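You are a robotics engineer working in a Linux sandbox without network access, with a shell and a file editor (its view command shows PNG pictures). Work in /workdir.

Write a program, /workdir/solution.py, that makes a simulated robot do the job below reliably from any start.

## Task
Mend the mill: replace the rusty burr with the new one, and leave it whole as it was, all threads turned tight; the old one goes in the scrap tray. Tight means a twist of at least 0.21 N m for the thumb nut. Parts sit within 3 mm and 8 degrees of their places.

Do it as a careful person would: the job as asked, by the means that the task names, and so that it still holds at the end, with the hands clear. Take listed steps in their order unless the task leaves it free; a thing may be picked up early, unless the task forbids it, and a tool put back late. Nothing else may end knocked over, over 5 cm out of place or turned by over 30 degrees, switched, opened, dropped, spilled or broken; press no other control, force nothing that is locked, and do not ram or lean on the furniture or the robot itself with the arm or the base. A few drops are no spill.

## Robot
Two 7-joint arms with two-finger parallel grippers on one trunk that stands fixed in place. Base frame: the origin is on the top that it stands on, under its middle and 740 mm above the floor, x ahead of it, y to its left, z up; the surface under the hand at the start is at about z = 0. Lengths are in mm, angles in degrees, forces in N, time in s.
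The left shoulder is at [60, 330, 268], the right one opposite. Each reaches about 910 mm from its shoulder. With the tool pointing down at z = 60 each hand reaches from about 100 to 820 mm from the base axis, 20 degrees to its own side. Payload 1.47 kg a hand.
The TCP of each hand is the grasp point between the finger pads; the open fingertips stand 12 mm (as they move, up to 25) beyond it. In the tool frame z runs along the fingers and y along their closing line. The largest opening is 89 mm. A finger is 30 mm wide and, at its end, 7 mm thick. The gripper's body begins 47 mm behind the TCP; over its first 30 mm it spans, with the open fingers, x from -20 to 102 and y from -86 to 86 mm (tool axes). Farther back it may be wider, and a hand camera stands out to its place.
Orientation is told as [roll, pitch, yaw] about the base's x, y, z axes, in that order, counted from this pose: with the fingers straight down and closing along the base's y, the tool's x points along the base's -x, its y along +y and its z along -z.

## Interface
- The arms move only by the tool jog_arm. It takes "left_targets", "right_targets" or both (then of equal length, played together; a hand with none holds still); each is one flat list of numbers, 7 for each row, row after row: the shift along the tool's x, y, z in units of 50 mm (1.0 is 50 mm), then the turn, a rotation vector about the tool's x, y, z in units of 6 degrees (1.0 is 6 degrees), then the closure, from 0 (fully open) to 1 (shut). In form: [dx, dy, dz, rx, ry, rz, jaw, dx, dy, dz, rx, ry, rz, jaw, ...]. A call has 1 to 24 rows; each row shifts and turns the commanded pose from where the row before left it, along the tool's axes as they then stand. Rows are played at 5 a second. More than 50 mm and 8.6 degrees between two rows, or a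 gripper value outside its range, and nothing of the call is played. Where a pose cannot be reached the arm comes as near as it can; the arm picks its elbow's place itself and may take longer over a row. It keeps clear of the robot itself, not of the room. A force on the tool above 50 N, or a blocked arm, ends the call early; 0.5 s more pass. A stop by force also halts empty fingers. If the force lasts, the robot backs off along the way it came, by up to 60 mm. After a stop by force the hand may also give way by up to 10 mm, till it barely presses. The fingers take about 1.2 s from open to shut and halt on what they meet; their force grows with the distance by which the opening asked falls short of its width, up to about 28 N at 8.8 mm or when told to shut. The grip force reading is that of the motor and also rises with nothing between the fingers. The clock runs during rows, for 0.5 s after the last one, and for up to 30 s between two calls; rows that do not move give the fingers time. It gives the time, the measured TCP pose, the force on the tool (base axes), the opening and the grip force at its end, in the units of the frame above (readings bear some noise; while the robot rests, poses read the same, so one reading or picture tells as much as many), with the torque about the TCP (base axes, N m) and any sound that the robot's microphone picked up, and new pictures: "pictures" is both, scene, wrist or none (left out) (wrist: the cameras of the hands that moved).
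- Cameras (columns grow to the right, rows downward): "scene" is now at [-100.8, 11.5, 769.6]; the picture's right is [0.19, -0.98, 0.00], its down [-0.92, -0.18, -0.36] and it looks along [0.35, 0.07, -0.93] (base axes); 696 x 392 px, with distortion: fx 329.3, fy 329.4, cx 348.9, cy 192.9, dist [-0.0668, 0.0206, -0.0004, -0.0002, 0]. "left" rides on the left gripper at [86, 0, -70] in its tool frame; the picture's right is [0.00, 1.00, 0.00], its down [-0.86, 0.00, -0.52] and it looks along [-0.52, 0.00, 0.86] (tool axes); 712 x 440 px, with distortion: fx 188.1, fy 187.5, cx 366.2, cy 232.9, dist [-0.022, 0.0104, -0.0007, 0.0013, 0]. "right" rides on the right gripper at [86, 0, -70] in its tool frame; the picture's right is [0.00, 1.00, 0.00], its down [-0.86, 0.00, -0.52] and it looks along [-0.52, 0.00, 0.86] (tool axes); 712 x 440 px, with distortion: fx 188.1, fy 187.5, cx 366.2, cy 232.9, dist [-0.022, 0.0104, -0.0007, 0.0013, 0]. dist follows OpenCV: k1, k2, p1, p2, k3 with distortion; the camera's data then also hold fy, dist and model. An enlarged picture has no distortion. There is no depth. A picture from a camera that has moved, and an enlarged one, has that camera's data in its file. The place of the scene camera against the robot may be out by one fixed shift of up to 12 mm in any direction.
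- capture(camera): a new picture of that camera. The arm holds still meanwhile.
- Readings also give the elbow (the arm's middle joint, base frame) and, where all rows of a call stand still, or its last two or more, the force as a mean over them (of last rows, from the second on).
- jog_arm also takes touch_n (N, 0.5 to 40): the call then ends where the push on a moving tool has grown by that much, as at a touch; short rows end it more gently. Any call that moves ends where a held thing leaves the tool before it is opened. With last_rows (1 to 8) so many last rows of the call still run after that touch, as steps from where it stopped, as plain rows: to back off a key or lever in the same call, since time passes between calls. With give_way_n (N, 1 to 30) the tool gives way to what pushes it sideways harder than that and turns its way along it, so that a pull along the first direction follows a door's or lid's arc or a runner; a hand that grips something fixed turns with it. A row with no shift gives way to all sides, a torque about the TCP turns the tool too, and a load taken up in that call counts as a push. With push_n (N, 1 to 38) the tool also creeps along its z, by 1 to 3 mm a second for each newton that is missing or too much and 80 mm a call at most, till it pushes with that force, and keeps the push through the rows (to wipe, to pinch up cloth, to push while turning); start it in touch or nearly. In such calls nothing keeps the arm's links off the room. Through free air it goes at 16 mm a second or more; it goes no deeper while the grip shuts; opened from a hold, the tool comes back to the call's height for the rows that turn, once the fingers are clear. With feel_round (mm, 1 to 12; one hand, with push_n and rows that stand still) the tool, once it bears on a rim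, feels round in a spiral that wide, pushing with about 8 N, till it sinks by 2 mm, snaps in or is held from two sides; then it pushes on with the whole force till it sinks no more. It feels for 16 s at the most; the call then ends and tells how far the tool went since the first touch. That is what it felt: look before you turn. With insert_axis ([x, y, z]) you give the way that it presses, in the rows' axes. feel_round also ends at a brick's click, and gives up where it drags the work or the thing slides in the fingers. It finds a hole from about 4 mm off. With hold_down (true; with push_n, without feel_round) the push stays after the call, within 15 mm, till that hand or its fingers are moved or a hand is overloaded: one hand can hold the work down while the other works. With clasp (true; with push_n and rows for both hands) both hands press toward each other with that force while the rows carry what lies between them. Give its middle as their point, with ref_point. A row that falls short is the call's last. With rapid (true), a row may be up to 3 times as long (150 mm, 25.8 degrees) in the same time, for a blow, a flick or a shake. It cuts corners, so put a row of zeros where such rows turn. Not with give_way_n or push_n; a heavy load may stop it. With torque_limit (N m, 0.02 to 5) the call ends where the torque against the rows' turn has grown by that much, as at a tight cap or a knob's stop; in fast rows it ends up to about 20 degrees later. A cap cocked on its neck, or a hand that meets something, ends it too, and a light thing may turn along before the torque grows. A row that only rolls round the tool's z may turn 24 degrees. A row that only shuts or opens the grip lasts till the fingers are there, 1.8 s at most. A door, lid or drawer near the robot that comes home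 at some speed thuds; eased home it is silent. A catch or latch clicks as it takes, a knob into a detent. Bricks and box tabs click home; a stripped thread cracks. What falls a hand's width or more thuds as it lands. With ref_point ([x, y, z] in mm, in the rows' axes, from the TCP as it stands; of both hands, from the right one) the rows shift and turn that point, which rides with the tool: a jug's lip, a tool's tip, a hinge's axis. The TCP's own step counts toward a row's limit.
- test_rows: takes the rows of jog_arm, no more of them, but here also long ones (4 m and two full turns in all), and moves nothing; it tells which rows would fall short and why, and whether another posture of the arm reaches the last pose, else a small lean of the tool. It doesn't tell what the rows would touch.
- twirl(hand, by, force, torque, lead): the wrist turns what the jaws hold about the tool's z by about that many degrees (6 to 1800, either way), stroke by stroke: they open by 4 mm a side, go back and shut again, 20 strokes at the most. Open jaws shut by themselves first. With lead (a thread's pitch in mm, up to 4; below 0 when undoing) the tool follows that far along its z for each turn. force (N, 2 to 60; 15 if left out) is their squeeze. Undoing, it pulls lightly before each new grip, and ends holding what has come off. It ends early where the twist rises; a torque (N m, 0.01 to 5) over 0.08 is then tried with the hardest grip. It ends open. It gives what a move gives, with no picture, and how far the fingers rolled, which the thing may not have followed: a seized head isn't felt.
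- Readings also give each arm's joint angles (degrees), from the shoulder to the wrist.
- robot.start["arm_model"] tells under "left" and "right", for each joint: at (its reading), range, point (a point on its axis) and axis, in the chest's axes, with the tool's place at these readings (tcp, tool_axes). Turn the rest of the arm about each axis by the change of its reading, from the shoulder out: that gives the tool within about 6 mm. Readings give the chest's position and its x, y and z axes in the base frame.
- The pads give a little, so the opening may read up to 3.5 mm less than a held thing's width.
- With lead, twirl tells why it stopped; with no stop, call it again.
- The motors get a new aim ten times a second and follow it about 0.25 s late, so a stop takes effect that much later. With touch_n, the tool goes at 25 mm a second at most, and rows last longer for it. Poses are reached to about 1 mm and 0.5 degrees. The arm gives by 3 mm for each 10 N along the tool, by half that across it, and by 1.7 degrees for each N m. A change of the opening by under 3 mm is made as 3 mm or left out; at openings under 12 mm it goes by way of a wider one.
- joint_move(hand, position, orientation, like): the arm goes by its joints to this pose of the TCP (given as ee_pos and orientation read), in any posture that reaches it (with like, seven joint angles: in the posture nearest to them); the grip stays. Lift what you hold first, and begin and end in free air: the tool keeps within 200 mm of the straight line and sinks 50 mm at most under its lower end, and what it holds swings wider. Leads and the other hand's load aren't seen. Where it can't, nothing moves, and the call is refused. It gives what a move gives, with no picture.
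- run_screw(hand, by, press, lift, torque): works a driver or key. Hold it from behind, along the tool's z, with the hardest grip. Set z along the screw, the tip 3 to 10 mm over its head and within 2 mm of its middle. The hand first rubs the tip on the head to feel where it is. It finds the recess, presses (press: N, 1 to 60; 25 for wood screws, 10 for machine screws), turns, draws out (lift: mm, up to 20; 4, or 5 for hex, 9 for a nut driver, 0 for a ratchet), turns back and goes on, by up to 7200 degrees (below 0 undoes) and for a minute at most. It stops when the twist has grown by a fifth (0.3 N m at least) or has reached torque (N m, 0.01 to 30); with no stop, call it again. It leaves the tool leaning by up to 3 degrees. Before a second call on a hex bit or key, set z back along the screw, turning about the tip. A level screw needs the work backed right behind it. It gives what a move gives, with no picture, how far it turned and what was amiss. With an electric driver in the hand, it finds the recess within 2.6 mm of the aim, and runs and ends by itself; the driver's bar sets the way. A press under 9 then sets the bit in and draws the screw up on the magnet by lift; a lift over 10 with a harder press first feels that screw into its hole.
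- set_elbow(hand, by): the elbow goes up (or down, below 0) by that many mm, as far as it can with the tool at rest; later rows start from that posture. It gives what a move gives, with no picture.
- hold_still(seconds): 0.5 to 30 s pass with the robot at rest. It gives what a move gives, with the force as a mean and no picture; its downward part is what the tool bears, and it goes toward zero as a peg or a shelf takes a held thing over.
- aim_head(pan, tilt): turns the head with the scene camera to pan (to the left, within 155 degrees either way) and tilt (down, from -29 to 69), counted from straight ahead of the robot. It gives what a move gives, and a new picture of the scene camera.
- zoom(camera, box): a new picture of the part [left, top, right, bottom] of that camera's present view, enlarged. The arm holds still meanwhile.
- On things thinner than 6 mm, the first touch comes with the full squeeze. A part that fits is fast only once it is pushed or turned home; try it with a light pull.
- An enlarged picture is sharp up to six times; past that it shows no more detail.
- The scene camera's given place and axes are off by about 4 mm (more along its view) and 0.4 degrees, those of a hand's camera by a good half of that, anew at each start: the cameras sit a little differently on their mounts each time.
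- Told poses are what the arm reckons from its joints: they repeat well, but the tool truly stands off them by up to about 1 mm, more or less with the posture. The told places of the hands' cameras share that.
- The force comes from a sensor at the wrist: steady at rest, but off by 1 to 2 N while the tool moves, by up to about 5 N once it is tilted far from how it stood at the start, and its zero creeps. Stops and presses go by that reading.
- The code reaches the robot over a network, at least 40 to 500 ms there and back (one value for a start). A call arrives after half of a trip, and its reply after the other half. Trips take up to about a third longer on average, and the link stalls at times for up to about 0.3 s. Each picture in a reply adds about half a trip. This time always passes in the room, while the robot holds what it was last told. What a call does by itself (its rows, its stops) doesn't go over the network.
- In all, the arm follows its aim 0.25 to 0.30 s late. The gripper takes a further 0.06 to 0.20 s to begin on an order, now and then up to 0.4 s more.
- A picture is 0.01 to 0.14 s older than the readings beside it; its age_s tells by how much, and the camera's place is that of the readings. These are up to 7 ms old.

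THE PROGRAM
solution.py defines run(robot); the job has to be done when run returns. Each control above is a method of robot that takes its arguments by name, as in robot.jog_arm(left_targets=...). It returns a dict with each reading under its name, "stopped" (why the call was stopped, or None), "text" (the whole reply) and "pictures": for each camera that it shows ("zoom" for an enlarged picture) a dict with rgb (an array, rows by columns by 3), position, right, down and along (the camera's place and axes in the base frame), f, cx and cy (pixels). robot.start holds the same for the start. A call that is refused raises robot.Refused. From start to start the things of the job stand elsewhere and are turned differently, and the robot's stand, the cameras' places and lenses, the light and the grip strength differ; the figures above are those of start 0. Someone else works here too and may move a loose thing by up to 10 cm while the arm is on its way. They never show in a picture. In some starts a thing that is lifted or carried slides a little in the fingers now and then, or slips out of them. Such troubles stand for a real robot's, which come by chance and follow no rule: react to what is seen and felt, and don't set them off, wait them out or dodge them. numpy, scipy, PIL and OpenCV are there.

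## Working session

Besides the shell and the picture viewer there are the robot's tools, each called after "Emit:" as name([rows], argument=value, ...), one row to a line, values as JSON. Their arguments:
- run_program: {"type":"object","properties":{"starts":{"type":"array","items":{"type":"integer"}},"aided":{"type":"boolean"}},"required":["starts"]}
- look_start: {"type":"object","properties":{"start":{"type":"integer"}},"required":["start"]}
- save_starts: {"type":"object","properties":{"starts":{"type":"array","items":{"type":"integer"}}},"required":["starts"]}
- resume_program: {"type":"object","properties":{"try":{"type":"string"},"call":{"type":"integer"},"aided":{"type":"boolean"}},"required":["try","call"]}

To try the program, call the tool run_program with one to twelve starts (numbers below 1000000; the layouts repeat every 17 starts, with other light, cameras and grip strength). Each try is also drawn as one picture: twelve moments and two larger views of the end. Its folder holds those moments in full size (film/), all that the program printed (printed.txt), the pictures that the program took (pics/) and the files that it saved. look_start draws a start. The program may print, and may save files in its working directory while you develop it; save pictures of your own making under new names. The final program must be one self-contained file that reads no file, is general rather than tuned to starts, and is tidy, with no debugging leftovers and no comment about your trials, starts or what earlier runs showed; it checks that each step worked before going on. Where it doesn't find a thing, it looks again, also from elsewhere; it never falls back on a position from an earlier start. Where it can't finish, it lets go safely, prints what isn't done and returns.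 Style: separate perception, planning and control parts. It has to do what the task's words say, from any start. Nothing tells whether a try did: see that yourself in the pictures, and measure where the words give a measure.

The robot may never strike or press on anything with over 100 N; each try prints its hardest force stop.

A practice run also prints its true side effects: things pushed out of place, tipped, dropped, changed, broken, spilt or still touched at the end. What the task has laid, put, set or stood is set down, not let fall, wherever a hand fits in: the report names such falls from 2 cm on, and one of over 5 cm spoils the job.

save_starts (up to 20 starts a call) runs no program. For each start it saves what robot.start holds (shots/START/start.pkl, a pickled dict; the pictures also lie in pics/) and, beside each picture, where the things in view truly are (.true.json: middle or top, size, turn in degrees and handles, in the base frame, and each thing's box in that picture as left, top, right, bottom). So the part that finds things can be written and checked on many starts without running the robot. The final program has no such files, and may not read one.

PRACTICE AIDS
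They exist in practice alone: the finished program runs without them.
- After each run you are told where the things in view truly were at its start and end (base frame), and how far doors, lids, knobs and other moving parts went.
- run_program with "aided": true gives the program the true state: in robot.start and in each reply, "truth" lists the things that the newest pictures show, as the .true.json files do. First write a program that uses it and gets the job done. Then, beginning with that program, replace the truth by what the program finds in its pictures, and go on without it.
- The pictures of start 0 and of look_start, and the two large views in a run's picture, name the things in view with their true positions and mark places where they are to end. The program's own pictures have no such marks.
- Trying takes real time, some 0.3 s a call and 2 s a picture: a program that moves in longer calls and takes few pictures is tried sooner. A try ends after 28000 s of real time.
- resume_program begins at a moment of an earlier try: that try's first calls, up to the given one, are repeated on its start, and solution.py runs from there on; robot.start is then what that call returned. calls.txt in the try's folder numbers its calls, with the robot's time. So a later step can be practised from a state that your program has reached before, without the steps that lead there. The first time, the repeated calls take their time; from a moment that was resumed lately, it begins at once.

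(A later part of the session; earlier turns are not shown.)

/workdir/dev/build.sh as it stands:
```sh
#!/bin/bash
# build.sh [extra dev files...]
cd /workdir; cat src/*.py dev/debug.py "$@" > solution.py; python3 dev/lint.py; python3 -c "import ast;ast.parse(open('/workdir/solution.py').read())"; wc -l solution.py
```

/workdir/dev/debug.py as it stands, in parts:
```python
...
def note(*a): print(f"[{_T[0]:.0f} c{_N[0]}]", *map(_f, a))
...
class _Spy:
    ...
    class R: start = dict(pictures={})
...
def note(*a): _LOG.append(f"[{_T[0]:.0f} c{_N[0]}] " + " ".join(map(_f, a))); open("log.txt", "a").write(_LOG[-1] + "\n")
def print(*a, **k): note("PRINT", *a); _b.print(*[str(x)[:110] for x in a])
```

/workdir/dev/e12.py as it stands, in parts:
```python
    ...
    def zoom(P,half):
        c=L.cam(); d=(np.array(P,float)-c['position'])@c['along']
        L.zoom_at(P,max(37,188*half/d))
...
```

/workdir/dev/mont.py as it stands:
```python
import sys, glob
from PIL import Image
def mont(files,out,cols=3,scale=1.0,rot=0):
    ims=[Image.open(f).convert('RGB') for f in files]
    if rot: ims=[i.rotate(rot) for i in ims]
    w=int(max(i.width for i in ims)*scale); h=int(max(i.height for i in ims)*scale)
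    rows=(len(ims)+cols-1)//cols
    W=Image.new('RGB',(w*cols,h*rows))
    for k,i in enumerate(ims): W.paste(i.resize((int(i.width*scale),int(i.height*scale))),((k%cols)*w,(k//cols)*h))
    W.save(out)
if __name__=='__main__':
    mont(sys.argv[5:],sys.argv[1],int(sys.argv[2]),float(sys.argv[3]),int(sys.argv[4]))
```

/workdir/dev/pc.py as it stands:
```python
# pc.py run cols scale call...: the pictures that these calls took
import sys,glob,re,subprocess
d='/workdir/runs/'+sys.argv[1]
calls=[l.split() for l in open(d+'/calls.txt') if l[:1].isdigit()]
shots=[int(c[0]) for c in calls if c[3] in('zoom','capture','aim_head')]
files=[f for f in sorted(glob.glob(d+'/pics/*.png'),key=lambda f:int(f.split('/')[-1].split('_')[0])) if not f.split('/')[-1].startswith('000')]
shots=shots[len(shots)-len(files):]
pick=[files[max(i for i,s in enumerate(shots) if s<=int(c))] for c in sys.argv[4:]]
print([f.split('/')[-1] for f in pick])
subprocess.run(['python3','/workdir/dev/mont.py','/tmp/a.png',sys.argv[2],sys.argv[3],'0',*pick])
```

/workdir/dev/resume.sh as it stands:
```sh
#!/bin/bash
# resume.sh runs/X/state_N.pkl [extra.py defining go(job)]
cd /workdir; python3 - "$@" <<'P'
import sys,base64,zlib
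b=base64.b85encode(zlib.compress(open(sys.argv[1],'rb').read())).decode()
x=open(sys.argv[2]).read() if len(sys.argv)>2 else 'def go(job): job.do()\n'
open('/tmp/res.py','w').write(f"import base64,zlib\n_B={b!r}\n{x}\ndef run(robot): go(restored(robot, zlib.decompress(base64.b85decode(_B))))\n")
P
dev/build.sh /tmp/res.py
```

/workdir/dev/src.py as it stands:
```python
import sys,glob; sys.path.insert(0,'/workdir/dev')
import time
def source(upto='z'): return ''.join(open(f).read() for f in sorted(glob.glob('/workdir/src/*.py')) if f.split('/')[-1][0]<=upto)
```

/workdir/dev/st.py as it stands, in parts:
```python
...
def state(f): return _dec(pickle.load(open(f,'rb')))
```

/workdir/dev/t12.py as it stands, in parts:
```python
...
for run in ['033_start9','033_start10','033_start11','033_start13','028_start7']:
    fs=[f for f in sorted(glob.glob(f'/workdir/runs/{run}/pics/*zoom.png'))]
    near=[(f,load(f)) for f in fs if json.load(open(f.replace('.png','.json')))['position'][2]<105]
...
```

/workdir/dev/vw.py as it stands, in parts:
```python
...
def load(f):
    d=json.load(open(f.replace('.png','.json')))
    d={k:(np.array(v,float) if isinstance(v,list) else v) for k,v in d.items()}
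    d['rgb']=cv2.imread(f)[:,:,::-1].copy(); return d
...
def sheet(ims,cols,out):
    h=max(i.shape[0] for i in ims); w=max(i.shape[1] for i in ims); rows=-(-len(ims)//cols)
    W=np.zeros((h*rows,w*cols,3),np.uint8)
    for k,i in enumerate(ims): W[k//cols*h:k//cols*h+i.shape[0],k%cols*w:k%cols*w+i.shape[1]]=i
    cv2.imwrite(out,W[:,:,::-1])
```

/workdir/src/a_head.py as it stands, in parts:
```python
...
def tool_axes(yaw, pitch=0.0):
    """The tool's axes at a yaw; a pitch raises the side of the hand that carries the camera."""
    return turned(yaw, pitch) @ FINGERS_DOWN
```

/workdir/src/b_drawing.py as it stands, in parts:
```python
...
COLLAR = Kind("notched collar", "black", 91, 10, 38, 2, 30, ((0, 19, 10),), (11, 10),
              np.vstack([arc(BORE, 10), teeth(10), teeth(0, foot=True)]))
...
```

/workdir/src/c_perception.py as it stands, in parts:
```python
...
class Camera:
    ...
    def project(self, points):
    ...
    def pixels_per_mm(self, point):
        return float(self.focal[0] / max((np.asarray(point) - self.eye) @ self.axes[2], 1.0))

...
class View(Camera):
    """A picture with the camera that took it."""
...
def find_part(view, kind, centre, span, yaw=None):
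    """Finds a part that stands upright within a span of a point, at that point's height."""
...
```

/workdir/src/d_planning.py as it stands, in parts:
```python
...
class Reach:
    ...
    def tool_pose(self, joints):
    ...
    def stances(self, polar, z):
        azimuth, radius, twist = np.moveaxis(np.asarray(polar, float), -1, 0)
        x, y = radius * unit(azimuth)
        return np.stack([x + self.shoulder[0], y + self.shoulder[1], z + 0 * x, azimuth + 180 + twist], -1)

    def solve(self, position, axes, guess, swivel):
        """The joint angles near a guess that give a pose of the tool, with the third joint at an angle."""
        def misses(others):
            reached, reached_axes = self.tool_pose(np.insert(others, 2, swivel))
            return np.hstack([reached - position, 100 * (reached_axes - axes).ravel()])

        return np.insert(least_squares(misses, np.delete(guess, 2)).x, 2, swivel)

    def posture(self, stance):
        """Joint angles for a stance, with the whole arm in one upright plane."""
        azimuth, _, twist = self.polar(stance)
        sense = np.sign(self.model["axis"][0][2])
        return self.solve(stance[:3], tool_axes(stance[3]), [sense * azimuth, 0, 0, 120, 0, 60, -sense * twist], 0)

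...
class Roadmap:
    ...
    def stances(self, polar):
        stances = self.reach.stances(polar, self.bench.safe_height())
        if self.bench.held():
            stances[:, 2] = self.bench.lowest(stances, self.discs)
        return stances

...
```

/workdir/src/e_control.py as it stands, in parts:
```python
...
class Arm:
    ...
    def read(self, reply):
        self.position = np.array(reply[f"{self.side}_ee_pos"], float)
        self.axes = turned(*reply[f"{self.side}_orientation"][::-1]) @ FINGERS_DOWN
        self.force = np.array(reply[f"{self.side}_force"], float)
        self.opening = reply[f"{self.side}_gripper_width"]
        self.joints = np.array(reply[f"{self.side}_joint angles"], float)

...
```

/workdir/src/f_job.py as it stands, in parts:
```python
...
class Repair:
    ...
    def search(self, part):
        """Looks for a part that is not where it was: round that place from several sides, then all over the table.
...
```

```bash
cd /workdir/dev && cat st.py && cat > t32.py <<'E'
exec(open('st.py').read())
st=state('/workdir/runs/044_start118/state_367.pkl')
arm=st['arms'][1]; R=arm.reach
np.set_printoptions(precision=0,suppress=True)
for r in (145,155,165,175):
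  print('r',r)
  for z in (160,135,118,93,80,27):
    s=R.stances([11,r,-20],z)
    q=R.posture(s); out=[]
    for sw in (0,15,30,45,60,75,90):
        q=R.solve(s[:3],tool_axes(s[3]),q,sw)
        e=np.linalg.norm(R.tool_pose(q)[0]-s[:3])
        out.append(f"{q[3]:.0f}/{q[1]:.0f}"+('!' if e>1 else ''))
    print(z,out,q)
E
python3 t32.py
```

```text
from src import *
import pickle
exec(source('f')+open('/workdir/dev/debug.py').read().split('import builtins')[0])
def state(f): return _dec(pickle.load(open(f,'rb')))
r 145
160 ['177/-80', '176/-82', '175/-89', '169/-114!', '168/-116!', '187/-159!', '192/-170!'] [  20. -170.   90.  192.   55.  146.   -9.]
135 ['181/-81', '181/-83', '179/-88', '177/-103', '173/-123!', '185/-154!', '189/-170!'] [  -6. -170.   90.  189.   68.  154.  -20.]
118 ['184/-82', '184/-83', '182/-87', '180/-98', '176/-127!', '184/-151!', '187/-170!'] [ -19. -170.   90.  187.   75.  159.  -27.]
93 ['188/-81', '188/-82', '187/-84', '185/-91', '182/-108', '181/-147!', '184/-171!'] [ -35. -171.   90.  184.   81.  167.  -35.]
80 ['190/-80', '190/-80', '189/-82', '187/-88', '185/-100', '182/-136', '182/-172!'] [ -41. -172.   90.  182.   84.  170.  -38.]
27 ['195/-61', '195/-61', '194/-61', '193/-62', '191/-67', '190/-78', '190/-96'] [-13. -96.  90. 190.  89.  96. -14.]
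r 155
160 ['176/-76', '176/-78', '174/-85', '169/-113', '167/-113!', '186/-157!', '190/-170!'] [   9. -170.   90.  190.   62.  147.  -12.]
135 ['180/-76', '180/-78', '178/-83', '176/-97', '172/-120!', '184/-152!', '188/-171!'] [ -13. -171.   90.  188.   74.  156.  -22.]
118 ['183/-76', '182/-77', '181/-81', '179/-92', '175/-124!', '182/-149!', '186/-172!'] [ -25. -172.   90.  186.   80.  162.  -27.]
93 ['186/-74', '186/-75', '185/-78', '184/-85', '181/-102', '180/-145!', '190/-180!'] [ -79. -180.   90.  190.  180.  188.   20.]
80 ['188/-72', '188/-73', '187/-75', '185/-81', '183/-94', '180/-134', '189/-180!'] [ -79. -180.   90.  189.  180.  188.   20.]
27 ['193/-51', '192/-51', '191/-52', '190/-54', '188/-60', '187/-74', '186/-96'] [-21. -96.  90. 186.  89.  96. -19.]
r 165
160 ['175/-72', '175/-74', '173/-80', '169/-101', '165/-110!', '185/-155!', '189/-171!'] [  -1. -171.   90.  189.   69.  148.  -15.]
135 ['179/-71', '179/-73', '177/-78', '175/-91', '170/-117!', '183/-150!', '187/-173!'] [ -21. -173.   90.  187.   80.  158.  -23.]
118 ['182/-70', '181/-72', '180/-76', '178/-86', '173/-121!', '181/-147!', '192/-180!'] [ -79. -180.   90.  192.  180.  184.   20.]
93 ['185/-68', '185/-68', '184/-71', '182/-79', '179/-96', '178/-142!', '189/-180!'] [ -79. -180.   90.  189.  180.  186.   20.]
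80 ['187/-65', '186/-66', '185/-68', '184/-74', '182/-88', '178/-133', '187/-180!'] [ -79. -180.   90.  187.  180.  187.   20.]
27 ['190/-44', '190/-44', '189/-45', '188/-47', '186/-54', '184/-69', '184/-96'] [-27. -96.  90. 184.  90.  96. -22.]
r 175
160 ['174/-68', '174/-70', '172/-76', '169/-94', '164/-107!', '184/-152!', '188/-172!'] [  -9. -172.   90.  188.   76.  151.  -17.]
135 ['178/-67', '177/-68', '176/-73', '174/-85', '169/-114!', '182/-148!', '193/-180!'] [ -79. -180.   90.  193.  180.  181.   20.]
118 ['180/-65', '180/-67', '179/-71', '177/-80', '172/-118!', '180/-144!', '191/-180!'] [ -79. -180.   90.  191.  180.  183.   20.]
93 ['183/-62', '183/-63', '182/-66', '180/-73', '178/-91', '177/-139!', '188/-180!'] [ -79. -180.   90.  188.  180.  184.   20.]
80 ['185/-59', '184/-60', '184/-62', '182/-69', '180/-83', '176/-133', '186/-180!'] [ -79. -180.   90.  186.  180.  185.   20.]
27 ['188/-38', '188/-38', '187/-39', '185/-42', '184/-49', '182/-65', '181/-96'] [-33. -96.  90. 181.  90.  96. -25.]
```

```bash
cd /workdir && cat > /tmp/go.py <<'E'
def go(job):
    r = job.robot._r
    j = r.jog_arm
    class P:
        def __getattr__(s,k): return getattr(r,k)
        def jog_arm(s, **kw):
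            out = j(**kw)
            note("TEXT", len(kw.get("right_targets",[]))//7, np.round(out["right_ee_pos"]), np.round(out["right_joint angles"]), np.round(out["right_elbow"]), [l for l in out["text"].split("\n") if not l.startswith(("left_","right_","chest","head","time", "right joints", "left joints"))])
            return out
    job.robot._r = P()
    for k in range(2):
        try: job.steps[k][1]()
        except Setback as e: note(e)
E
dev/resume.sh runs/044_start118/state_282.pkl /tmp/go.py | grep -v "unused local"
```

```text
unused top: ['CRANK_SOLIDS', 'ball', 'true']
unused methods: []
1986 solution.py
```

Emit:
resume_program(try="044_start118", call=282, aided=true)

```text
start 118: the program ran to its end; ended at 548 s after 55 calls; force stops 0; side effects: none; picture: runs/046_start118/film.png
truly, at the start (base frame, mm): new burr middle [266.0, -172.0, 20.0], turned 16.0 degrees; brass bush middle [212.0, -300.0, 74.0], turned -90.0 degrees; brass hopper middle [212.0, -300.0, 68.0], turned -90.0 degrees; notched collar middle [212.0, -300.0, 96.0], turned -90.0 degrees; mill crank middle [212.0, -345.0, 121.0], turned -90.0 degrees; thumb nut middle [212.0, -300.0, 118.0], turned -90.0 degrees; rusty burr middle [212.0, -300.0, 46.0], turned -90.0 degrees; scrap tray top [188.0, 94.0, 4.0], turned -89.0 degrees; leaflet middle [492.0, -125.0, 133.0], turned -98.0 degrees; scrap tray middle [188.0, 94.0, 13.0], turned -89.0 degrees
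truly, at the end (base frame, mm): new burr middle [212.0, -300.0, 46.0], turned -82.0 degrees; brass bush middle [212.0, -300.0, 74.0], turned -91.0 degrees; brass hopper middle [220.0, -559.0, 24.0], turned -176.0 degrees; notched collar middle [380.0, -481.0, 5.0], turned -115.0 degrees; mill crank middle [180.0, -100.0, 21.0], turned -117.0 degrees; thumb nut middle [300.0, -480.0, 8.0], turned 103.0 degrees; rusty burr middle [189.0, 93.0, 24.0], turned 47.0 degrees; scrap tray top [188.0, 94.0, 4.0], turned -89.0 degrees; leaflet middle [492.0, -125.0, 133.0], turned -98.0 degrees; scrap tray middle [188.0, 94.0, 13.0], turned -89.0 degrees
```

```bash
cd /workdir && cut -c1-200 runs/046_start118/log.txt | grep -v "spot\|between"
```

```text
[0 c284] TEXT 0 [  58. -332. 1174.] [ 48. -11.   1.  21.   4.  10.  -2.] [  58. -331.  566.] ()
[456 c286] TEXT 0 [  58. -332. 1174.] [ 48. -10.   1.  21.   4.  10.  -1.] [  58. -331.  566.] ()
[465 c290] TEXT 24 [ 267. -164.  160.] [ 58. -40. -20. 161. -15.  58. -69.] [  -3. -467.  524.] ()
[471 c290] way new burr False 11 23.00 [ 58. -40. -20. 161. -15.  58. -69.]
[473 c295] TEXT 2 [ 265. -172.  160.] [ 39. -40.  -1. 162.  -1.  57. -82.] [ -53. -422.  527.] ()
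[475 c295] way new burr False 2 33.00 [ 39. -40.  -1. 162.  -1.  57. -82.]
[475 c296] TEXT 2 [ 265. -172.   80.] [ 39. -27.  -1. 170.  -1.  37. -82.] [  -7. -385.  553.] ()
[479 c297] TEXT 6 [ 265. -172.   54.] [ 39. -20.  -1. 171.  -1.  29. -82.] [  19. -364.  561.] ()
[482 c300] TEXT 2 [ 265. -172.   54.] [ 39. -21.  -1. 171.  -1.  29. -82.] [  18. -365.  561.] ()
[486 c302] lift new burr [ 0.5  -0.12 53.9 ] -60.00
[486 c304] TEXT 24 [ 228. -261.  186.] [ 16. -66.   5. 169.   5.  77. -16.] [-178. -395.  435.] ()
[492 c305] TEXT 2 [ 211. -300.  186.] [ 12. -76.  -0. 172.  -0.  84. -19.] [-206. -385.  390.] ()
[493 c305] way new burr True 15 23.66 [ 12. -76.  -0. 172.  -0.  84. -19.]
[493 c306] TEXT 3 [ 212. -301.  180.] [ 12. -76.  -0. 173.  -0.  83. -19.] [-205. -384.  391.] ()
[495 c306] over new burr [ 0.79 -0.25]
[495 c307] TEXT 24 [ 212. -301.   87.] [  57. -110.  -65.  181.  -65.  110.   28.] [ -52. -594.  189.] ()
[500 c308] TEXT 6 [ 212. -301.   81.] [  59. -116.  -70.  181.  -70.  115.   30.] [ -39. -588.  157.] (stopped in row 6 (right hand): the force on the tool changed by as much as was asked; the command
[502 c308] seat new burr True [ 0.99 -0.25  0.7 ] [-0.9  0.7 -1.7]
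[503 c310] on spindle new burr (32.76 -89.80 0.00 0.42)
[503 c310] expected 26 26.80
[503 c311] TEXT 2 [ 212. -301.   81.] [  59. -116.  -70.  181.  -70.  115.   30.] [ -39. -588.  158.] ()
[506 c312] TEXT 3 [ 212. -301.  160.] [  69. -102.  -42.  171.  -44.  108.   32.] [ -12. -618.  246.] ()
[510 c315] TEXT 2 [ 212. -300.  160.] [ 11. -76.  -0. 176.  -0.  80. -19.] [-207. -383.  390.] ()
[511 c317] TEXT 17 [ 361. -581.  160.] [-21. -10. -18. 139.  -4.  50.   3.] [  52. -344.  565.] ()
[516 c317] way bush False 17 19.59 [-21. -10. -18. 139.  -4.  50.   3.]
[518 c322] TEXT 2 [ 362. -580.  160.] [-38. -10.  -2. 139.  -0.  50.   0.] [  61. -332.  566.] ()
[520 c322] way bush False 2 163.23 [-38. -10.  -2. 139.  -0.  50.   0.]
[520 c323] TEXT 2 [ 361. -579.   80.] [-38.   0.  -2. 144.   0.  35.   0.] [ 101. -364.  561.] ()
[524 c324] TEXT 11 [ 362. -579.   27.] [-37.   9.  -2. 146.   1.  26.  -0.] [ 136. -391.  549.] ()
[528 c327] TEXT 2 [ 362. -579.   27.] [-37.   9.  -2. 146.   1.  26.  -0.] [ 136. -391.  549.] ()
[532 c329] lift bush [-0.05  0.04 27.1 ] -90.00
[532 c331] TEXT 19 [ 212. -300.  161.] [  0. -77.  10. 176.  10.  81.   1.] [-215. -321.  383.] ()
[537 c331] way bush True 16 15.27 [  0. -77.  10. 176.  10.  81.   1.]
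[537 c332] TEXT 3 [ 212. -300.  154.] [  0. -77.  10. 177.  11.  80.   1.] [-215. -322.  383.] ()
[538 c332] over bush [ 0.06 -0.04]
[538 c333] TEXT 14 [ 212. -300.  100.] [ 50. -94. -52. 181. -52.  93.  51.] [ -99. -581.  280.] ()
[542 c334] TEXT 6 [ 212. -300.   93.] [  54. -101.  -59.  181.  -59.  101.   55.] [ -75. -593.  237.] (stopped in row 6 (right hand): the force on the tool changed by as much as was asked; the command
[544 c334] seat bush True [ 0.76 -0.04  0.  ] [-1.   0.3  0.3]
[545 c336] on spindle bush (65.16 269.90 0.00 0.75)
[545 c336] expected 66 66.00
[545 c337] TEXT 2 [ 212. -300.   93.] [  54. -101.  -59.  181.  -59.  101.   55.] [ -75. -593.  237.] ()
```

```bash
cd /workdir && sed -n 1,12p dev/t30.py; ls runs/044_start107/pics | head -80 | tr '\n' ' '; grep -E "zoom|capture|aim_head" runs/044_start107/calls.txt | wc -l; ls runs/044_start107/pics/*.png | wc -l
```

```text
exec(open('st.py').read())
from vw import load,sheet
import glob,subprocess
ADRIFT_MIN=0.2
def pics(run,calls):
    d='/workdir/runs/'+run
    C=[l.split() for l in open(d+'/calls.txt') if l[:1].isdigit()]
    shots=[int(c[0]) for c in C if c[3] in('zoom','capture','aim_head')]
    files=[f for f in sorted(glob.glob(d+'/pics/*.png'),key=lambda f:int(f.split('/')[-1].split('_')[0])) if not f.split('/')[-1].startswith('000')]
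    shots=shots[len(shots)-len(files):]
    return [files[max(i for i,s in enumerate(shots) if s<=int(c))] for c in calls]
def bench_at(run,call):
000_left.json 000_left.png 000_right.json 000_right.png 000_scene.json 000_scene.png 008_scene.json 008_scene.png 009_zoom.json 009_zoom.png 010_zoom.json 010_zoom.png 014_right.json 014_right.png 020_zoom.json 020_zoom.png 028_zoom.json 028_zoom.png 031_zoom.json 031_zoom.png 035_zoom.json 035_zoom.png 038_zoom.json 038_zoom.png 042_zoom.json 042_zoom.png 054_zoom.json 054_zoom.png 058_zoom.json 058_zoom.png 061_zoom.json 061_zoom.png 065_zoom.json 065_zoom.png 068_zoom.json 068_zoom.png 294_zoom.json 294_zoom.png 301_zoom.json 301_zoom.png 304_zoom.json 304_zoom.png 312_zoom.json 312_zoom.png 325_zoom.json 325_zoom.png 332_zoom.json 332_zoom.png 335_zoom.json 335_zoom.png 343_zoom.json 343_zoom.png 353_zoom.json 353_zoom.png 362_zoom.json 362_zoom.png 365_zoom.json 365_zoom.png 372_zoom.json 372_zoom.png 384_zoom.json 384_zoom.png 390_zoom.json 390_zoom.png 393_zoom.json 393_zoom.png 401_zoom.json 401_zoom.png 404_zoom.json 404_zoom.png 412_zoom.json 412_zoom.png 419_zoom.json 419_zoom.png 423_zoom.json 423_zoom.png 431_zoom.json 431_zoom.png 435_zoom.json 435_zoom.png 72
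75
```

```bash
cd /workdir && python3 dev/pc.py 044_start107 3 0.7 365 372 376 418 431 433; cat dev/vw.py
```

```text
['412_zoom.png', '419_zoom.png', '423_zoom.png', '467_zoom.png', '479_zoom.png', '483_zoom.png']
import numpy as np, cv2, json, glob
def load(f):
    d=json.load(open(f.replace('.png','.json')))
    d={k:(np.array(v,float) if isinstance(v,list) else v) for k,v in d.items()}
    d['rgb']=cv2.imread(f)[:,:,::-1].copy(); return d
def proj(c,P):
    d=np.asarray(P,float)-c['position']; w=d@c['along']
    x=d@c['right']/w; y=d@c['down']/w
    if 'dist' in c:
        k1,k2,p1,p2,k3=c['dist']; r2=x*x+y*y; g=1+k1*r2+k2*r2*r2+k3*r2**3
        x,y=x*g+2*p1*x*y+p2*(r2+2*x*x), y*g+p1*(r2+2*y*y)+2*p2*x*y
    return np.stack([c['f']*x+c['cx'],c.get('fy',c['f'])*y+c['cy']],-1)
def rect(c,xy,z,half,n=640,gamma=0.6,grid=5):
    t=(np.arange(n)-(n-1)/2)*2*half/n
    X,Y=np.meshgrid(xy[0]+t,xy[1]-t)
    uv=proj(c,np.stack([X,Y,np.full_like(X,z)],-1)).astype(np.float32)
    im=cv2.remap(c['rgb'],uv[...,0],uv[...,1],cv2.INTER_CUBIC)
    im=(255*(im/255.)**gamma).astype(np.uint8)
    for k in range(-int(half//grid),int(half//grid)+1):
        u=int(round((n-1)/2+k*grid*n/2/half)); L=14 if k%2==0 else 7
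        cv2.line(im,(u,0),(u,L),(255,0,0)); cv2.line(im,(0,u),(L,u),(255,0,0))
        for j in range(-int(half//grid),int(half//grid)+1):
            v=int(round((n-1)/2+j*grid*n/2/half)); cv2.circle(im,(u,v),1 if (k or j) else 3,(0,255,255),-1)
    return im
def sheet(ims,cols,out):
    h=max(i.shape[0] for i in ims); w=max(i.shape[1] for i in ims); rows=-(-len(ims)//cols)
    W=np.zeros((h*rows,w*cols,3),np.uint8)
    for k,i in enumerate(ims): W[k//cols*h:k//cols*h+i.shape[0],k%cols*w:k%cols*w+i.shape[1]]=i
    cv2.imwrite(out,W[:,:,::-1])
```

View /tmp/a.png

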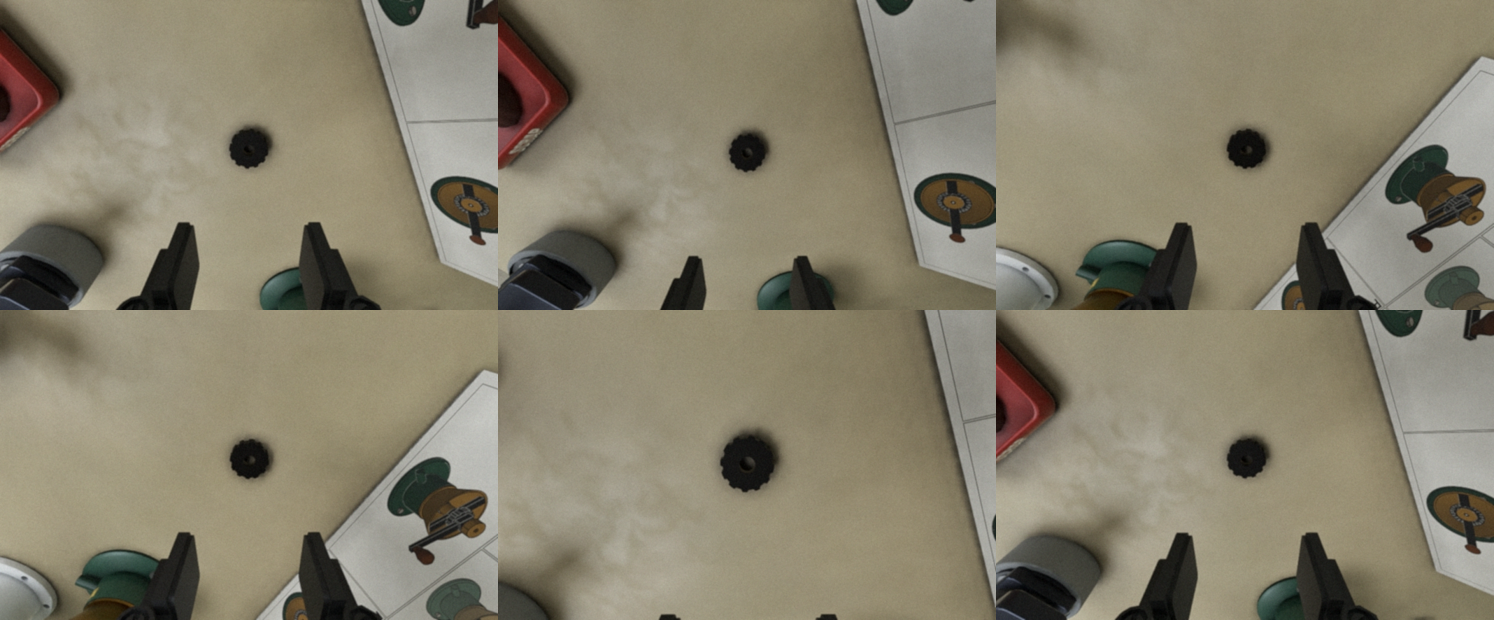

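```bash
cd /workdir && python3 - <<'E'
import re,glob,collections
import numpy as np
S=collections.defaultdict(list)
for f in glob.glob('runs/0[34]*/log.txt'):
    if int(f.split('/')[1][:3])<38: continue
    for l in open(f):
        m=re.search(r'\] (spot|between|on spindle) ([a-z ]+?) (None|\(.*)',l)
        if not m: continue
        if m[3]=='None': S[m[1],m[2]].append(-1); continue
        t=m[3].strip().rstrip(')').split()
        if m[1]=='spot':
            if t[-1]!='None': continue
            S[m[1],m[2]].append(float(t[-2]))
        else: S[m[1],m[2]].append(float(t[-1]))
for k in sorted(S):
    v=np.array(S[k]); g=v[v>0]
    print(k,len(v),'none',(v<0).sum(),np.percentile(g,[0,5,25,50,100]).round(2) if len(g) else '')
E
grep -h -A1 "on spindle" runs/044*/log.txt | grep -v "^--" | paste - - | awk '{$1="";$2="";print}' | cut -c1-110 | sort | head -90
```

```text
('between', 'bush') 65 none 0 [0.76 0.85 0.89 0.98 1.  ]
('between', 'crank') 224 none 2 [0.58 0.65 0.68 0.7  0.92]
('between', 'hopper') 52 none 0 [0.69 0.71 0.75 0.76 0.84]
('between', 'new burr') 74 none 0 [0.67 0.74 0.84 0.92 1.  ]
('between', 'notched collar') 76 none 0 [0.79 0.8  0.84 0.85 0.89]
('between', 'rusty burr') 5 none 1 [0.81 0.82 0.86 0.88 0.95]
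('between', 'thumb nut') 42 none 0 [0.76 0.8  0.83 0.87 0.95]
('on spindle', 'bush') 34 none 22 [0.45 0.48 0.57 0.6  0.75]
('on spindle', 'crank') 20 none 6 [0.58 0.63 0.71 0.74 0.9 ]
('on spindle', 'hopper') 12 none 1 [0.45 0.48 0.53 0.61 0.7 ]
('on spindle', 'new burr') 26 none 13 [0.42 0.43 0.57 0.67 0.83]
('on spindle', 'notched collar') 42 none 32 [0.47 0.55 0.67 0.68 0.76]
('on spindle', 'rusty burr') 1 none 0 [0.72 0.72 0.72 0.72 0.72]
('on spindle', 'thumb nut') 13 none 3 [0.72 0.76 0.81 0.83 0.88]
('spot', 'bush') 53 none 13 [0.58 0.76 0.85 0.92 0.97]
('spot', 'crank') 230 none 114 [0.74 0.81 0.83 0.84 0.99]
('spot', 'hopper') 30 none 0 [0.69 0.72 0.74 0.77 0.82]
('spot', 'new burr') 136 none 86 [0.62 0.65 0.79 0.98 1.  ]
('spot', 'notched collar') 145 none 91 [0.55 0.57 0.6  0.63 0.71]
('spot', 'rusty burr') 56 none 33 [0.67 0.78 0.88 0.91 1.  ]
('spot', 'thumb nut') 28 none 3 [0.64 0.72 0.79 0.82 0.89]
  on spindle bush (65.34 224.60 0.00 0.64) [473 c271] expected 66 65.90
  on spindle bush (65.35 -90.10 0.00 0.45) [382 c244] expected 66 65.89
  on spindle bush (65.43 -90.20 0.00 0.57) [391 c251] expected 66 66.10
  on spindle bush (65.45 -89.90 0.00 0.69) [550 c337] expected 66 66.10
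  on spindle bush (65.53 -90.20 0.00 0.60) [420 c251] expected 66 66.20
  on spindle bush (65.69 -90.20 0.00 0.67) [487 c266] expected 66 66.20
  on spindle bush (65.78 -90.30 0.00 0.57) [431 c247] expected 66 66.00
  on spindle bush (65.79 -74.80 0.00 0.51) [554 c359] expected 66 66.00
  on spindle bush (65.82 -90.40 0.00 0.58) [414 c271] expected 66 65.80
  on spindle bush (65.90 -89.70 0.00 0.65) [528 c327] expected 66 66.40
  on spindle bush (66.18 -89.70 0.00 0.59) [414 c260] expected 66 66.11
  on spindle bush None [484 c297] expected 66 66.10
  on spindle crank (100.05 -86.50 0.33 0.79) [503 c329] expected 101 100.80
  on spindle crank (100.40 -86.69 0.61 0.75) [548 c330] expected 101 101.00
  on spindle crank (100.40 -87.18 1.44 0.73) [504 c324] expected 101 101.20
  on spindle crank (100.54 -132.26 2.00 0.76) [676 c415] expected 101 101.40
  on spindle crank (100.55 -86.75 2.18 0.73) [560 c324] expected 101 100.80
  on spindle crank (100.60 -86.53 0.96 0.81) [597 c383] expected 101 100.90
  on spindle crank (100.69 -87.10 1.60 0.74) [562 c375] expected 101 100.90
  on spindle crank (100.85 -132.49 1.09 0.65) [620 c357] expected 101 100.90
  on spindle crank (100.88 -87.50 1.10 0.67) [634 c348] expected 101 101.10
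  on spindle crank (100.96 -131.91 1.85 0.70) [671 c438] expected 101 100.90
  on spindle crank (106.31 -131.72 1.06 0.90) [612 c354] expected high 101 107.10
  on spindle crank (106.52 -87.04 1.66 0.75) [556 c372] expected high 101 106.70
  on spindle crank (107.00 -86.81 2.19 0.79) [629 c345] expected high 101 107.50
  on spindle crank (109.90 -131.19 3.99 0.58) [668 c412] expected high 101 107.00
  on spindle hopper (43.19 -90.92 0.00 0.45) [423 c270] expected 44 44.00
  on spindle hopper (43.42 -90.70 0.00 0.50) [462 c276] expected 44 43.80
  on spindle hopper (43.70 -134.87 0.00 0.68) [521 c297] expected 44 44.01
  on spindle hopper (43.72 -88.98 0.00 0.57) [427 c275] expected 44 44.00
  on spindle hopper (43.78 -89.12 0.00 0.70) [453 c296] expected 44 43.80
  on spindle hopper (43.85 -130.49 0.00 0.67) [594 c384] expected 44 45.40
  on spindle hopper (43.89 -88.89 0.00 0.55) [473 c272] expected 44 44.00
  on spindle hopper (44.03 -90.01 0.00 0.69) [531 c290] expected 44 44.20
  on spindle hopper (44.23 -89.61 0.00 0.70) [594 c364] expected 44 44.00
  on spindle hopper (44.37 -82.67 0.00 0.61) [457 c287] expected high 44 46.50
  on spindle hopper (44.59 -89.32 0.00 0.51) [572 c354] expected 44 44.50
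  on spindle hopper None [526 c322] expected 44 44.10
  on spindle new burr (25.53 -29.80 0.00 0.66) [354 c225] expected 26 26.61
  on spindle new burr (25.77 -30.30 0.00 0.57) [350 c220] expected 26 26.00
  on spindle new burr (25.79 -0.10 0.00 0.44) [391 c222] expected 26 26.10
  on spindle new burr (25.86 -59.50 0.00 0.56) [377 c234] expected 26 26.10
  on spindle new burr (25.86 -90.10 0.00 0.64) [508 c311] expected 26 25.90
  on spindle new burr (25.92 -30.20 0.00 0.74) [382 c226] expected 26 25.80
  on spindle new burr (25.94 -15.20 0.00 0.67) [391 c258] expected 26 25.80
  on spindle new burr (26.00 -29.60 0.00 0.77) [484 c299] expected 26 26.30
  on spindle new burr (26.02 -314.90 0.00 0.78) [444 c272] expected 26 25.90
  on spindle new burr (26.12 -0.30 0.00 0.71) [377 c246] expected 26 26.10
  on spindle new burr (26.39 -59.90 0.00 0.73) [445 c242] expected 26 26.40
  on spindle new burr (26.46 15.30 0.00 0.83) [433 c248] expected 26 26.20
  on spindle notched collar (90.31 -88.88 0.00 0.69) [464 c297] expected 91 91.10
  on spindle notched collar (90.34 -90.00 0.00 0.71) [516 c298] expected 91 90.91
  on spindle notched collar (90.39 -88.30 0.00 0.68) [505 c303] expected 91 91.10
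  on spindle notched collar (90.43 -133.60 0.00 0.65) [568 c325] expected 91 91.10
  on spindle notched collar (90.47 265.13 0.00 0.68) [550 c350] expected 91 91.50
  on spindle notched collar (90.51 -89.61 0.00 0.76) [518 c346] expected 91 91.00
  on spindle notched collar (90.58 -88.91 0.00 0.68) [467 c303] expected 91 91.29
  on spindle notched collar (90.80 -89.46 0.00 0.74) [582 c318] expected 91 91.00
  on spindle notched collar (91.09 -134.74 0.00 0.67) [633 c411] expected 91 91.10
  on spindle notched collar (91.38 -314.97 0.00 0.47) [594 c365] expected 91 91.10
  on spindle rusty burr (27.10 269.85 0.00 0.72) [379 c209] way rusty burr False 3 91.81 [ 36. -58. 4. 171. 4.
  on spindle thumb nut (115.72 -90.54 0.00 0.86) [537 c348] expected 116.00 116.10
  on spindle thumb nut (115.74 -89.68 0.00 0.72) [629 c407] expected 116.00 116.20
  on spindle thumb nut (115.87 -89.93 0.00 0.82) [584 c354] expected 116.00 116.30
  on spindle thumb nut (115.88 -89.99 0.00 0.87) [538 c355] expected 116.00 116.10
  on spindle thumb nut (115.91 -134.91 0.00 0.81) [665 c384] expected 116.00 116.30
  on spindle thumb nut (115.98 -90.01 0.00 0.84) [596 c348] expected 116.00 115.60
  on spindle thumb nut (115.98 -90.16 0.00 0.82) [598 c400] expected 116.00 116.00
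  on spindle thumb nut (116.06 -90.08 0.00 0.81) [673 c371] expected 116.00 115.80
  on spindle thumb nut (116.25 -135.22 0.00 0.88) [710 c464] expected 116.00 115.91
  on spindle thumb nut (116.30 -134.93 0.00 0.87) [717 c442] expected 116.00 116.30
```

```bash
cd /workdir/dev && cat src.py; cat > t33.py <<'E'
import sys
exec(open('st.py').read().replace("source('f')","source('f').replace('fit.support > 0.55 and np.all','fit.support > 0.3 and np.all')"))
from vw import load,sheet
import glob,pickle
from multiprocessing import Pool
def one(f):
    d=load(f); v=View(d)
    if v.axes[2,2]>-0.5: return None
    c=v.eye+v.axes[2]*(-v.eye[2]/v.axes[2,2])
    ppm=v.pixels_per_mm(c)
    if ppm>3.2 or ppm<0.6: return None
    s=find_part(v,COLLAR,c,125)
    if not s: return None
    p=v.project(s.foot+(0,0,5)); r=int(40*ppm)
    im=cv2.getRectSubPix(d['rgb'],(2*r,2*r),tuple(map(float,p)))
    im=cv2.resize(im,(100,100)); cv2.putText(im,f"{s.support:.2f}",(2,12),0,0.45,(255,255,0),1)
    return s.support,f,im
files=[f for r in sorted(glob.glob('/workdir/runs/04[0-4]_*')) for f in sorted(glob.glob(r+'/pics/*zoom.png'))]
print(len(files))
with Pool(2) as p: R=[x for x in p.map(one,files,8) if x]
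R.sort(key=lambda x:x[0]); pickle.dump(R,open('/tmp/col.pkl','wb'))
print(len(R),np.histogram([r[0] for r in R],np.arange(.3,.8,.05))[0])
sheet([r[2] for r in R[:180]],15,'/tmp/a.png')
E
time python3 t33.py
```

```text
import sys,glob; sys.path.insert(0,'/workdir/dev')
import time
def source(upto='z'): return ''.join(open(f).read() for f in sorted(glob.glob('/workdir/src/*.py')) if f.split('/')[-1][0]<=upto)
1920
456 [285  83  28  19   8  10   6   8   5]
real	4m55.898s
user	9m34.571s
sys	0m11.227s
```

```bash
cd /workdir/dev && python3 - <<'E'
import pickle
from vw import sheet
R=pickle.load(open('/tmp/col.pkl','rb'))
R=[r for r in R if r[0]>0.37]
print(len(R)); sheet([r[2] for r in R],15,'/tmp/a.png')
E
```

```text
121
```

View /tmp/a.png

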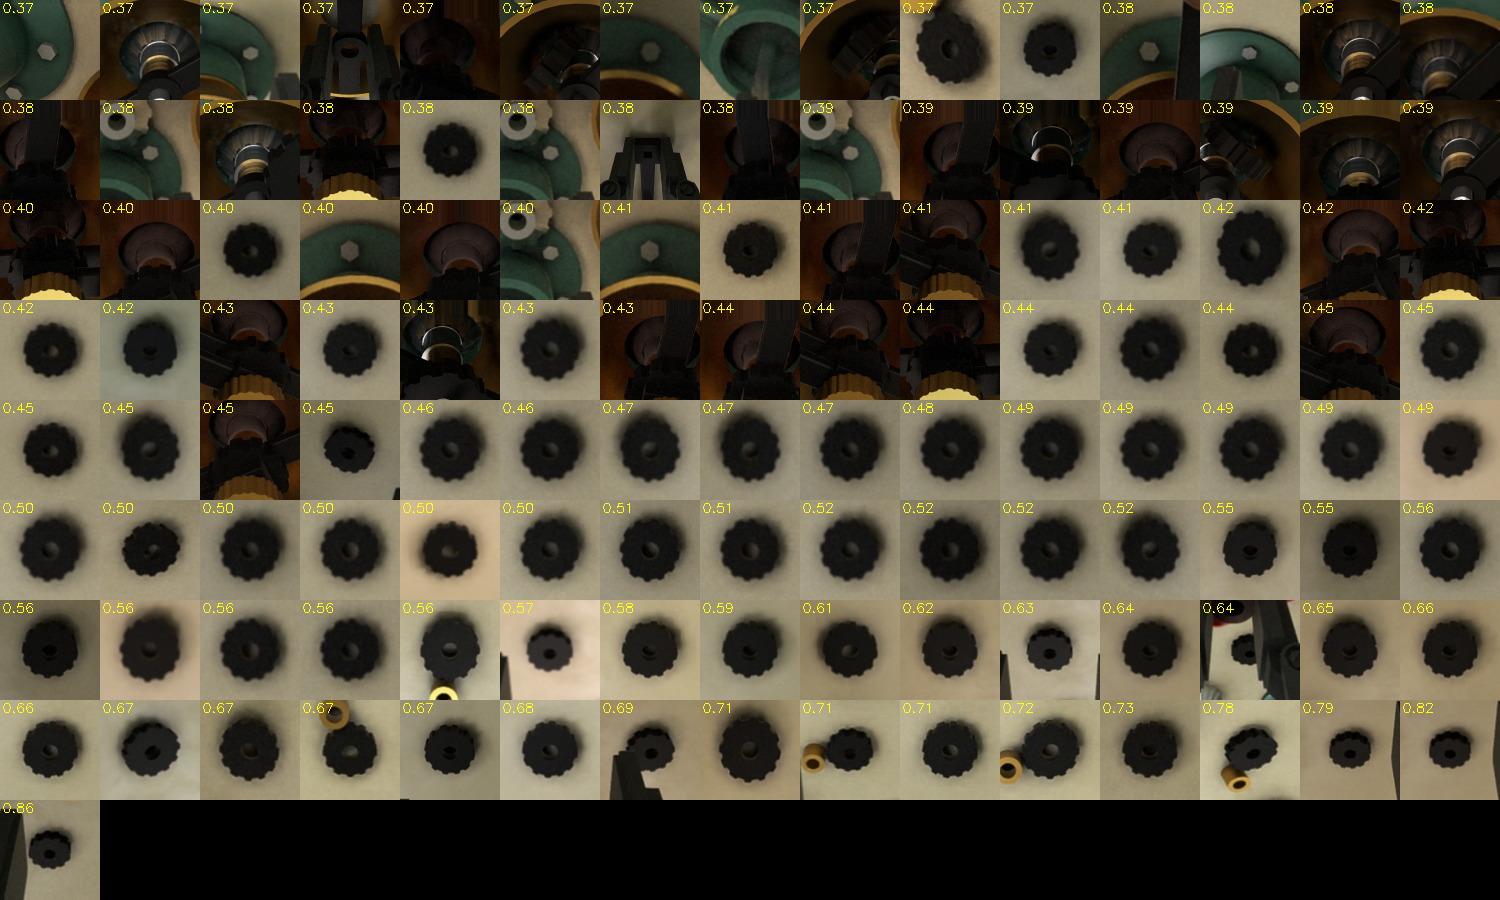

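```bash
cd /workdir && sed -n 44,78p runs/044_start118/log.txt | cut -c1-170; echo; grep -B14 -A3 "no way" runs/044_start107/log.txt | cut -c1-170; grep -h "PRINT\|STOP\|!!" runs/044_start{103,104,106,108,109,111,113,114,115,116}/log.txt | cut -c1-150
```

```text
[336 c199] way rusty burr False 16 23.17 [  68. -101.  -42.  171.  -44.  107.   62.]
[346 c204] lift rusty burr [-0.02  0.1  53.8 ] -90.00
[347 c206]   test: right hand would fall short: row 20, 21 (row 20: joint 1 at its end (1 is at the shoulder); short by 4.0 mm and 0.0 degrees; another posture of the ar
[347 c207]   test: right hand would fall short: row 21, 22 (row 21: joint 1 at its end (1 is at the shoulder); short by 4.0 mm and 1.0 degrees; another posture of the ar
[347 c208]   test: right hand would fall short: row 21, 22 (row 21: joint 1 at its end (1 is at the shoulder); short by 4.0 mm and 1.0 degrees; another posture of the ar
[347 c209]   test: right hand would fall short: row 21, 22 (row 21: joint 1 at its end (1 is at the shoulder); short by 4.0 mm and 0.0 degrees; another posture of the ar
[347 c210]   test: right hand would fall short: row 21, 22 (row 21: joint 1 at its end (1 is at the shoulder); short by 3.0 mm and 1.0 degrees; another posture of the ar
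[347 c211]   test: right hand would fall short: row 21, 22 (row 21: joint 1 at its end (1 is at the shoulder); short by 4.0 mm and 1.0 degrees; another posture of the ar
[347 c212]   test: right hand would fall short: row 21, 22 (row 21: joint 1 at its end (1 is at the shoulder); short by 4.0 mm and 1.0 degrees; another posture of the ar
[347 c213]   test: right hand would fall short: row 21, 22 (row 21: joint 1 at its end (1 is at the shoulder); short by 12.0 mm and 1.0 degrees; another posture of the a
[347 c214]   test: right hand would fall short: row 20 (row 20: joint 1 at its end (1 is at the shoulder); short by 33.0 mm and 0.0 degrees; another posture of the arm r
[347 c215]   test: right hand would fall short: row 20, 21 (row 20: joint 1 at its end (1 is at the shoulder); short by 6.0 mm and 0.0 degrees; another posture of the ar
[347 c216]   test: right hand would fall short: row 22 (row 22: joint 1 at its end (1 is at the shoulder); short by 32.0 mm and 0.0 degrees; another posture of the arm r
[347 c217]   test: right hand would fall short: row 21, 22 (row 21: joint 1 at its end (1 is at the shoulder); short by 6.0 mm and 1.0 degrees; another posture of the ar
[347 c217] PRINT Setback: the right hand finds no way to its place for the rusty burr
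[361 c221] way rusty burr True 13 28.16 [134. -62. -82. 146. -67.  71.  48.]
[370 c226] set down rusty burr [279.93 -59.92  53.8  230.86] True -0.10
[391 c237] way rusty burr False 15 28.62 [ 47.   1.  14. 128.  -0.  52. 112.]
[393 c240] spot rusty burr ([282.15 -58.68   0.  ] [2.76 1.09 0.  ] 0.00 0.88 None)
[396 c243] way rusty burr False 2 23.66 [ 47.   1.  14. 128.  -0.  51. 111.]
[405 c248] between rusty burr None
[405 c248] PRINT Setback: the fingers are not round the rusty burr
[420 c255] way rusty burr False 21 30.46 [ 54.   1.   7. 128.   0.  52. -99.]
[421 c257] spot rusty burr ([ 348.08 -109.5     0.  ] [ 65.93 -50.82   0.  ] 0.00 0.97 None)
[424 c259] way rusty burr False 6 -22.85 [  56.   15.    1.  110.   -0.   56. -102.]
[425 c261] spot rusty burr ([ 347.63 -109.86    0.  ] [-0.45 -0.36  0.  ] 0.00 0.95 None)
[427 c263] way rusty burr False 2 -22.85 [  56.   15.    1.  110.   -0.   56. -102.]
[434 c267] between rusty burr ([-0.51  0.25 -0.  ] 39.10 0.88)
[437 c270] between rusty burr ([0.04 0.85 0.  ] 39.10 0.81)
[437 c270] lift rusty burr [-1.02  0.92 54.1 ] 60.00
[446 c273] way rusty burr True 21 -22.85 [ 62. -28.  -3. 168.  -2.  40.   2.]
[447 c275] tray ([188.58  91.18   0.  ] 0.74)
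[450 c277] way rusty burr True 2 54.52 [ 63. -25.  -2. 166.  -1.  39.   2.]
[451 c279] tray ([188.7   90.95   0.  ] 0.72)
[456 c281] set down rusty burr [189.89  90.77  58.1  120.  ] True -0.00

[339 c202] way rusty burr False 17 48.00 [  90. -100.  -46.  169.  -48.  108.   52.]
[349 c207] lift rusty burr [ 0.01  0.29 54.6 ] -60.00
[350 c209]   test: right hand would fall short: row 18, 19, 20, 21, 22 (row 18: joint 1 at its end (1 is at the shoulder); short by 10.0 mm and 1.0 degrees; another post
[352 c211]   test: right hand would fall short: row 18, 19, 20, 21, 22 (row 18: joint 1 at its end (1 is at the shoulder); short by 13.0 mm and 5.0 degrees; another post
[354 c213]   test: right hand would fall short: row 18, 19, 20, 21, 22 (row 18: joint 1 at its end (1 is at the shoulder); short by 4.0 mm and 0.0 degrees; another postu
[355 c215]   test: right hand would fall short: row 18, 19, 20, 21, 22 (row 18: joint 1 at its end (1 is at the shoulder); short by 11.0 mm and 4.0 degrees; another post
[356 c217]   test: right hand would fall short: row 18, 19, 20, 21, 22 (row 18: joint 1 at its end (1 is at the shoulder); short by 18.0 mm and 8.0 degrees; another post
[358 c219]   test: right hand would fall short: row 19, 20, 21, 22 (row 19: joint 1 at its end (1 is at the shoulder); short by 17.0 mm and 3.0 degrees; another posture 
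[359 c221]   test: right hand would fall short: row 18, 19, 20, 21, 22 (row 18: joint 1 at its end (1 is at the shoulder); short by 19.0 mm and 2.0 degrees; another post
[359 c222]   test: right hand would fall short: row 19, 20, 21, 22 (row 19: joint 1 at its end (1 is at the shoulder); short by 26.0 mm and 1.0 degrees; another posture 
[360 c224]   test: right hand would fall short: row 18, 19, 20, 21, 22 (row 18: joint 1 at its end (1 is at the shoulder); short by 18.0 mm and 0.0 degrees; another post
[362 c226]   test: right hand would fall short: row 19, 20, 21, 22 (row 19: joint 1 at its end (1 is at the shoulder); short by 23.0 mm and 4.0 degrees; another posture 
[363 c228]   test: right hand would fall short: row 19, 20, 21, 22 (row 19: joint 1 at its end (1 is at the shoulder); short by 22.0 mm and 6.0 degrees; another posture 
[364 c230]   test: right hand would fall short: row 19, 20, 21, 22 (row 19: joint 1 at its end (1 is at the shoulder); short by 13.0 mm and 1.0 degrees; another posture 
[364 c230] PRINT Setback: the right hand finds no way to its place for the rusty burr
[376 c234] way rusty burr True 16 23.00 [154. -39. -86. 143. -52.  54.  38.]
[386 c240] set down rusty burr [199.72  20.1   54.6  248.19] True -0.20
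[409 c251] way rusty burr False 17 46.70 [ 38. -22.  27. 148.  12.  53. 124.]
[544 c334] PRINT Setback: the camera does not show the notched collar
[624 c385] PRINT Setback: the fingers are not round the crank
[675 c413]   STOP stopped in row 12 (left hand): it sank and bears again, or is held from two sides; the commanded pose is now the measured one
[900 c555] PRINT The mill is mended.
[691 c444] PRINT The mill is mended.
[272 c151]   STOP stopped in row 20 (right hand): the held thing left the tool; the commanded pose is now the measured one
[272 c151] PRINT Setback: stopped in row 20 (right hand): the held thing left the tool; the commanded pose is now the measured one
[365 c198]   STOP stopped in row 5 (right hand): the held thing left the tool; the commanded pose is now the measured one
[365 c198] PRINT Setback: stopped in row 5 (right hand): the held thing left the tool; the commanded pose is now the measured one
[633 c346]   STOP stopped in row 11 (right hand): it sank and bears again, or is held from two sides; the commanded pose is now the measured one
[844 c458] PRINT The mill is mended.
[340 c217]   STOP stopped in row 6 (right hand): the held thing left the tool; the commanded pose is now the measured one
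[340 c217] PRINT Setback: stopped in row 6 (right hand): the held thing left the tool; the commanded pose is now the measured one
[482 c317]   STOP stopped in row 4 (right hand): the held thing left the tool; the commanded pose is now the measured one
[482 c317] PRINT Setback: stopped in row 4 (right hand): the held thing left the tool; the commanded pose is now the measured one
[561 c373]   STOP stopped in row 12 (right hand): it sank and bears again, or is held from two sides; the commanded pose is now the measured one
[747 c487] PRINT The mill is mended.
[691 c437] PRINT The mill is mended.
[505 c318] PRINT Setback: the notched collar did not meet its seat
[783 c496] PRINT The mill is mended.
[417 c276]   STOP stopped in row 8 (left hand): the held thing left the tool; the commanded pose is now the measured one
[417 c276] PRINT Setback: stopped in row 8 (left hand): the held thing left the tool; the commanded pose is now the measured one
[890 c578] PRINT The mill is mended.
[746 c442] PRINT The mill is mended.
[618 c355]   STOP stopped in row 12 (left hand): it sank and bears again, or is held from two sides; the commanded pose is now the measured one
[862 c497] PRINT The mill is mended.
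[768 c437] PRINT The mill is mended.
```

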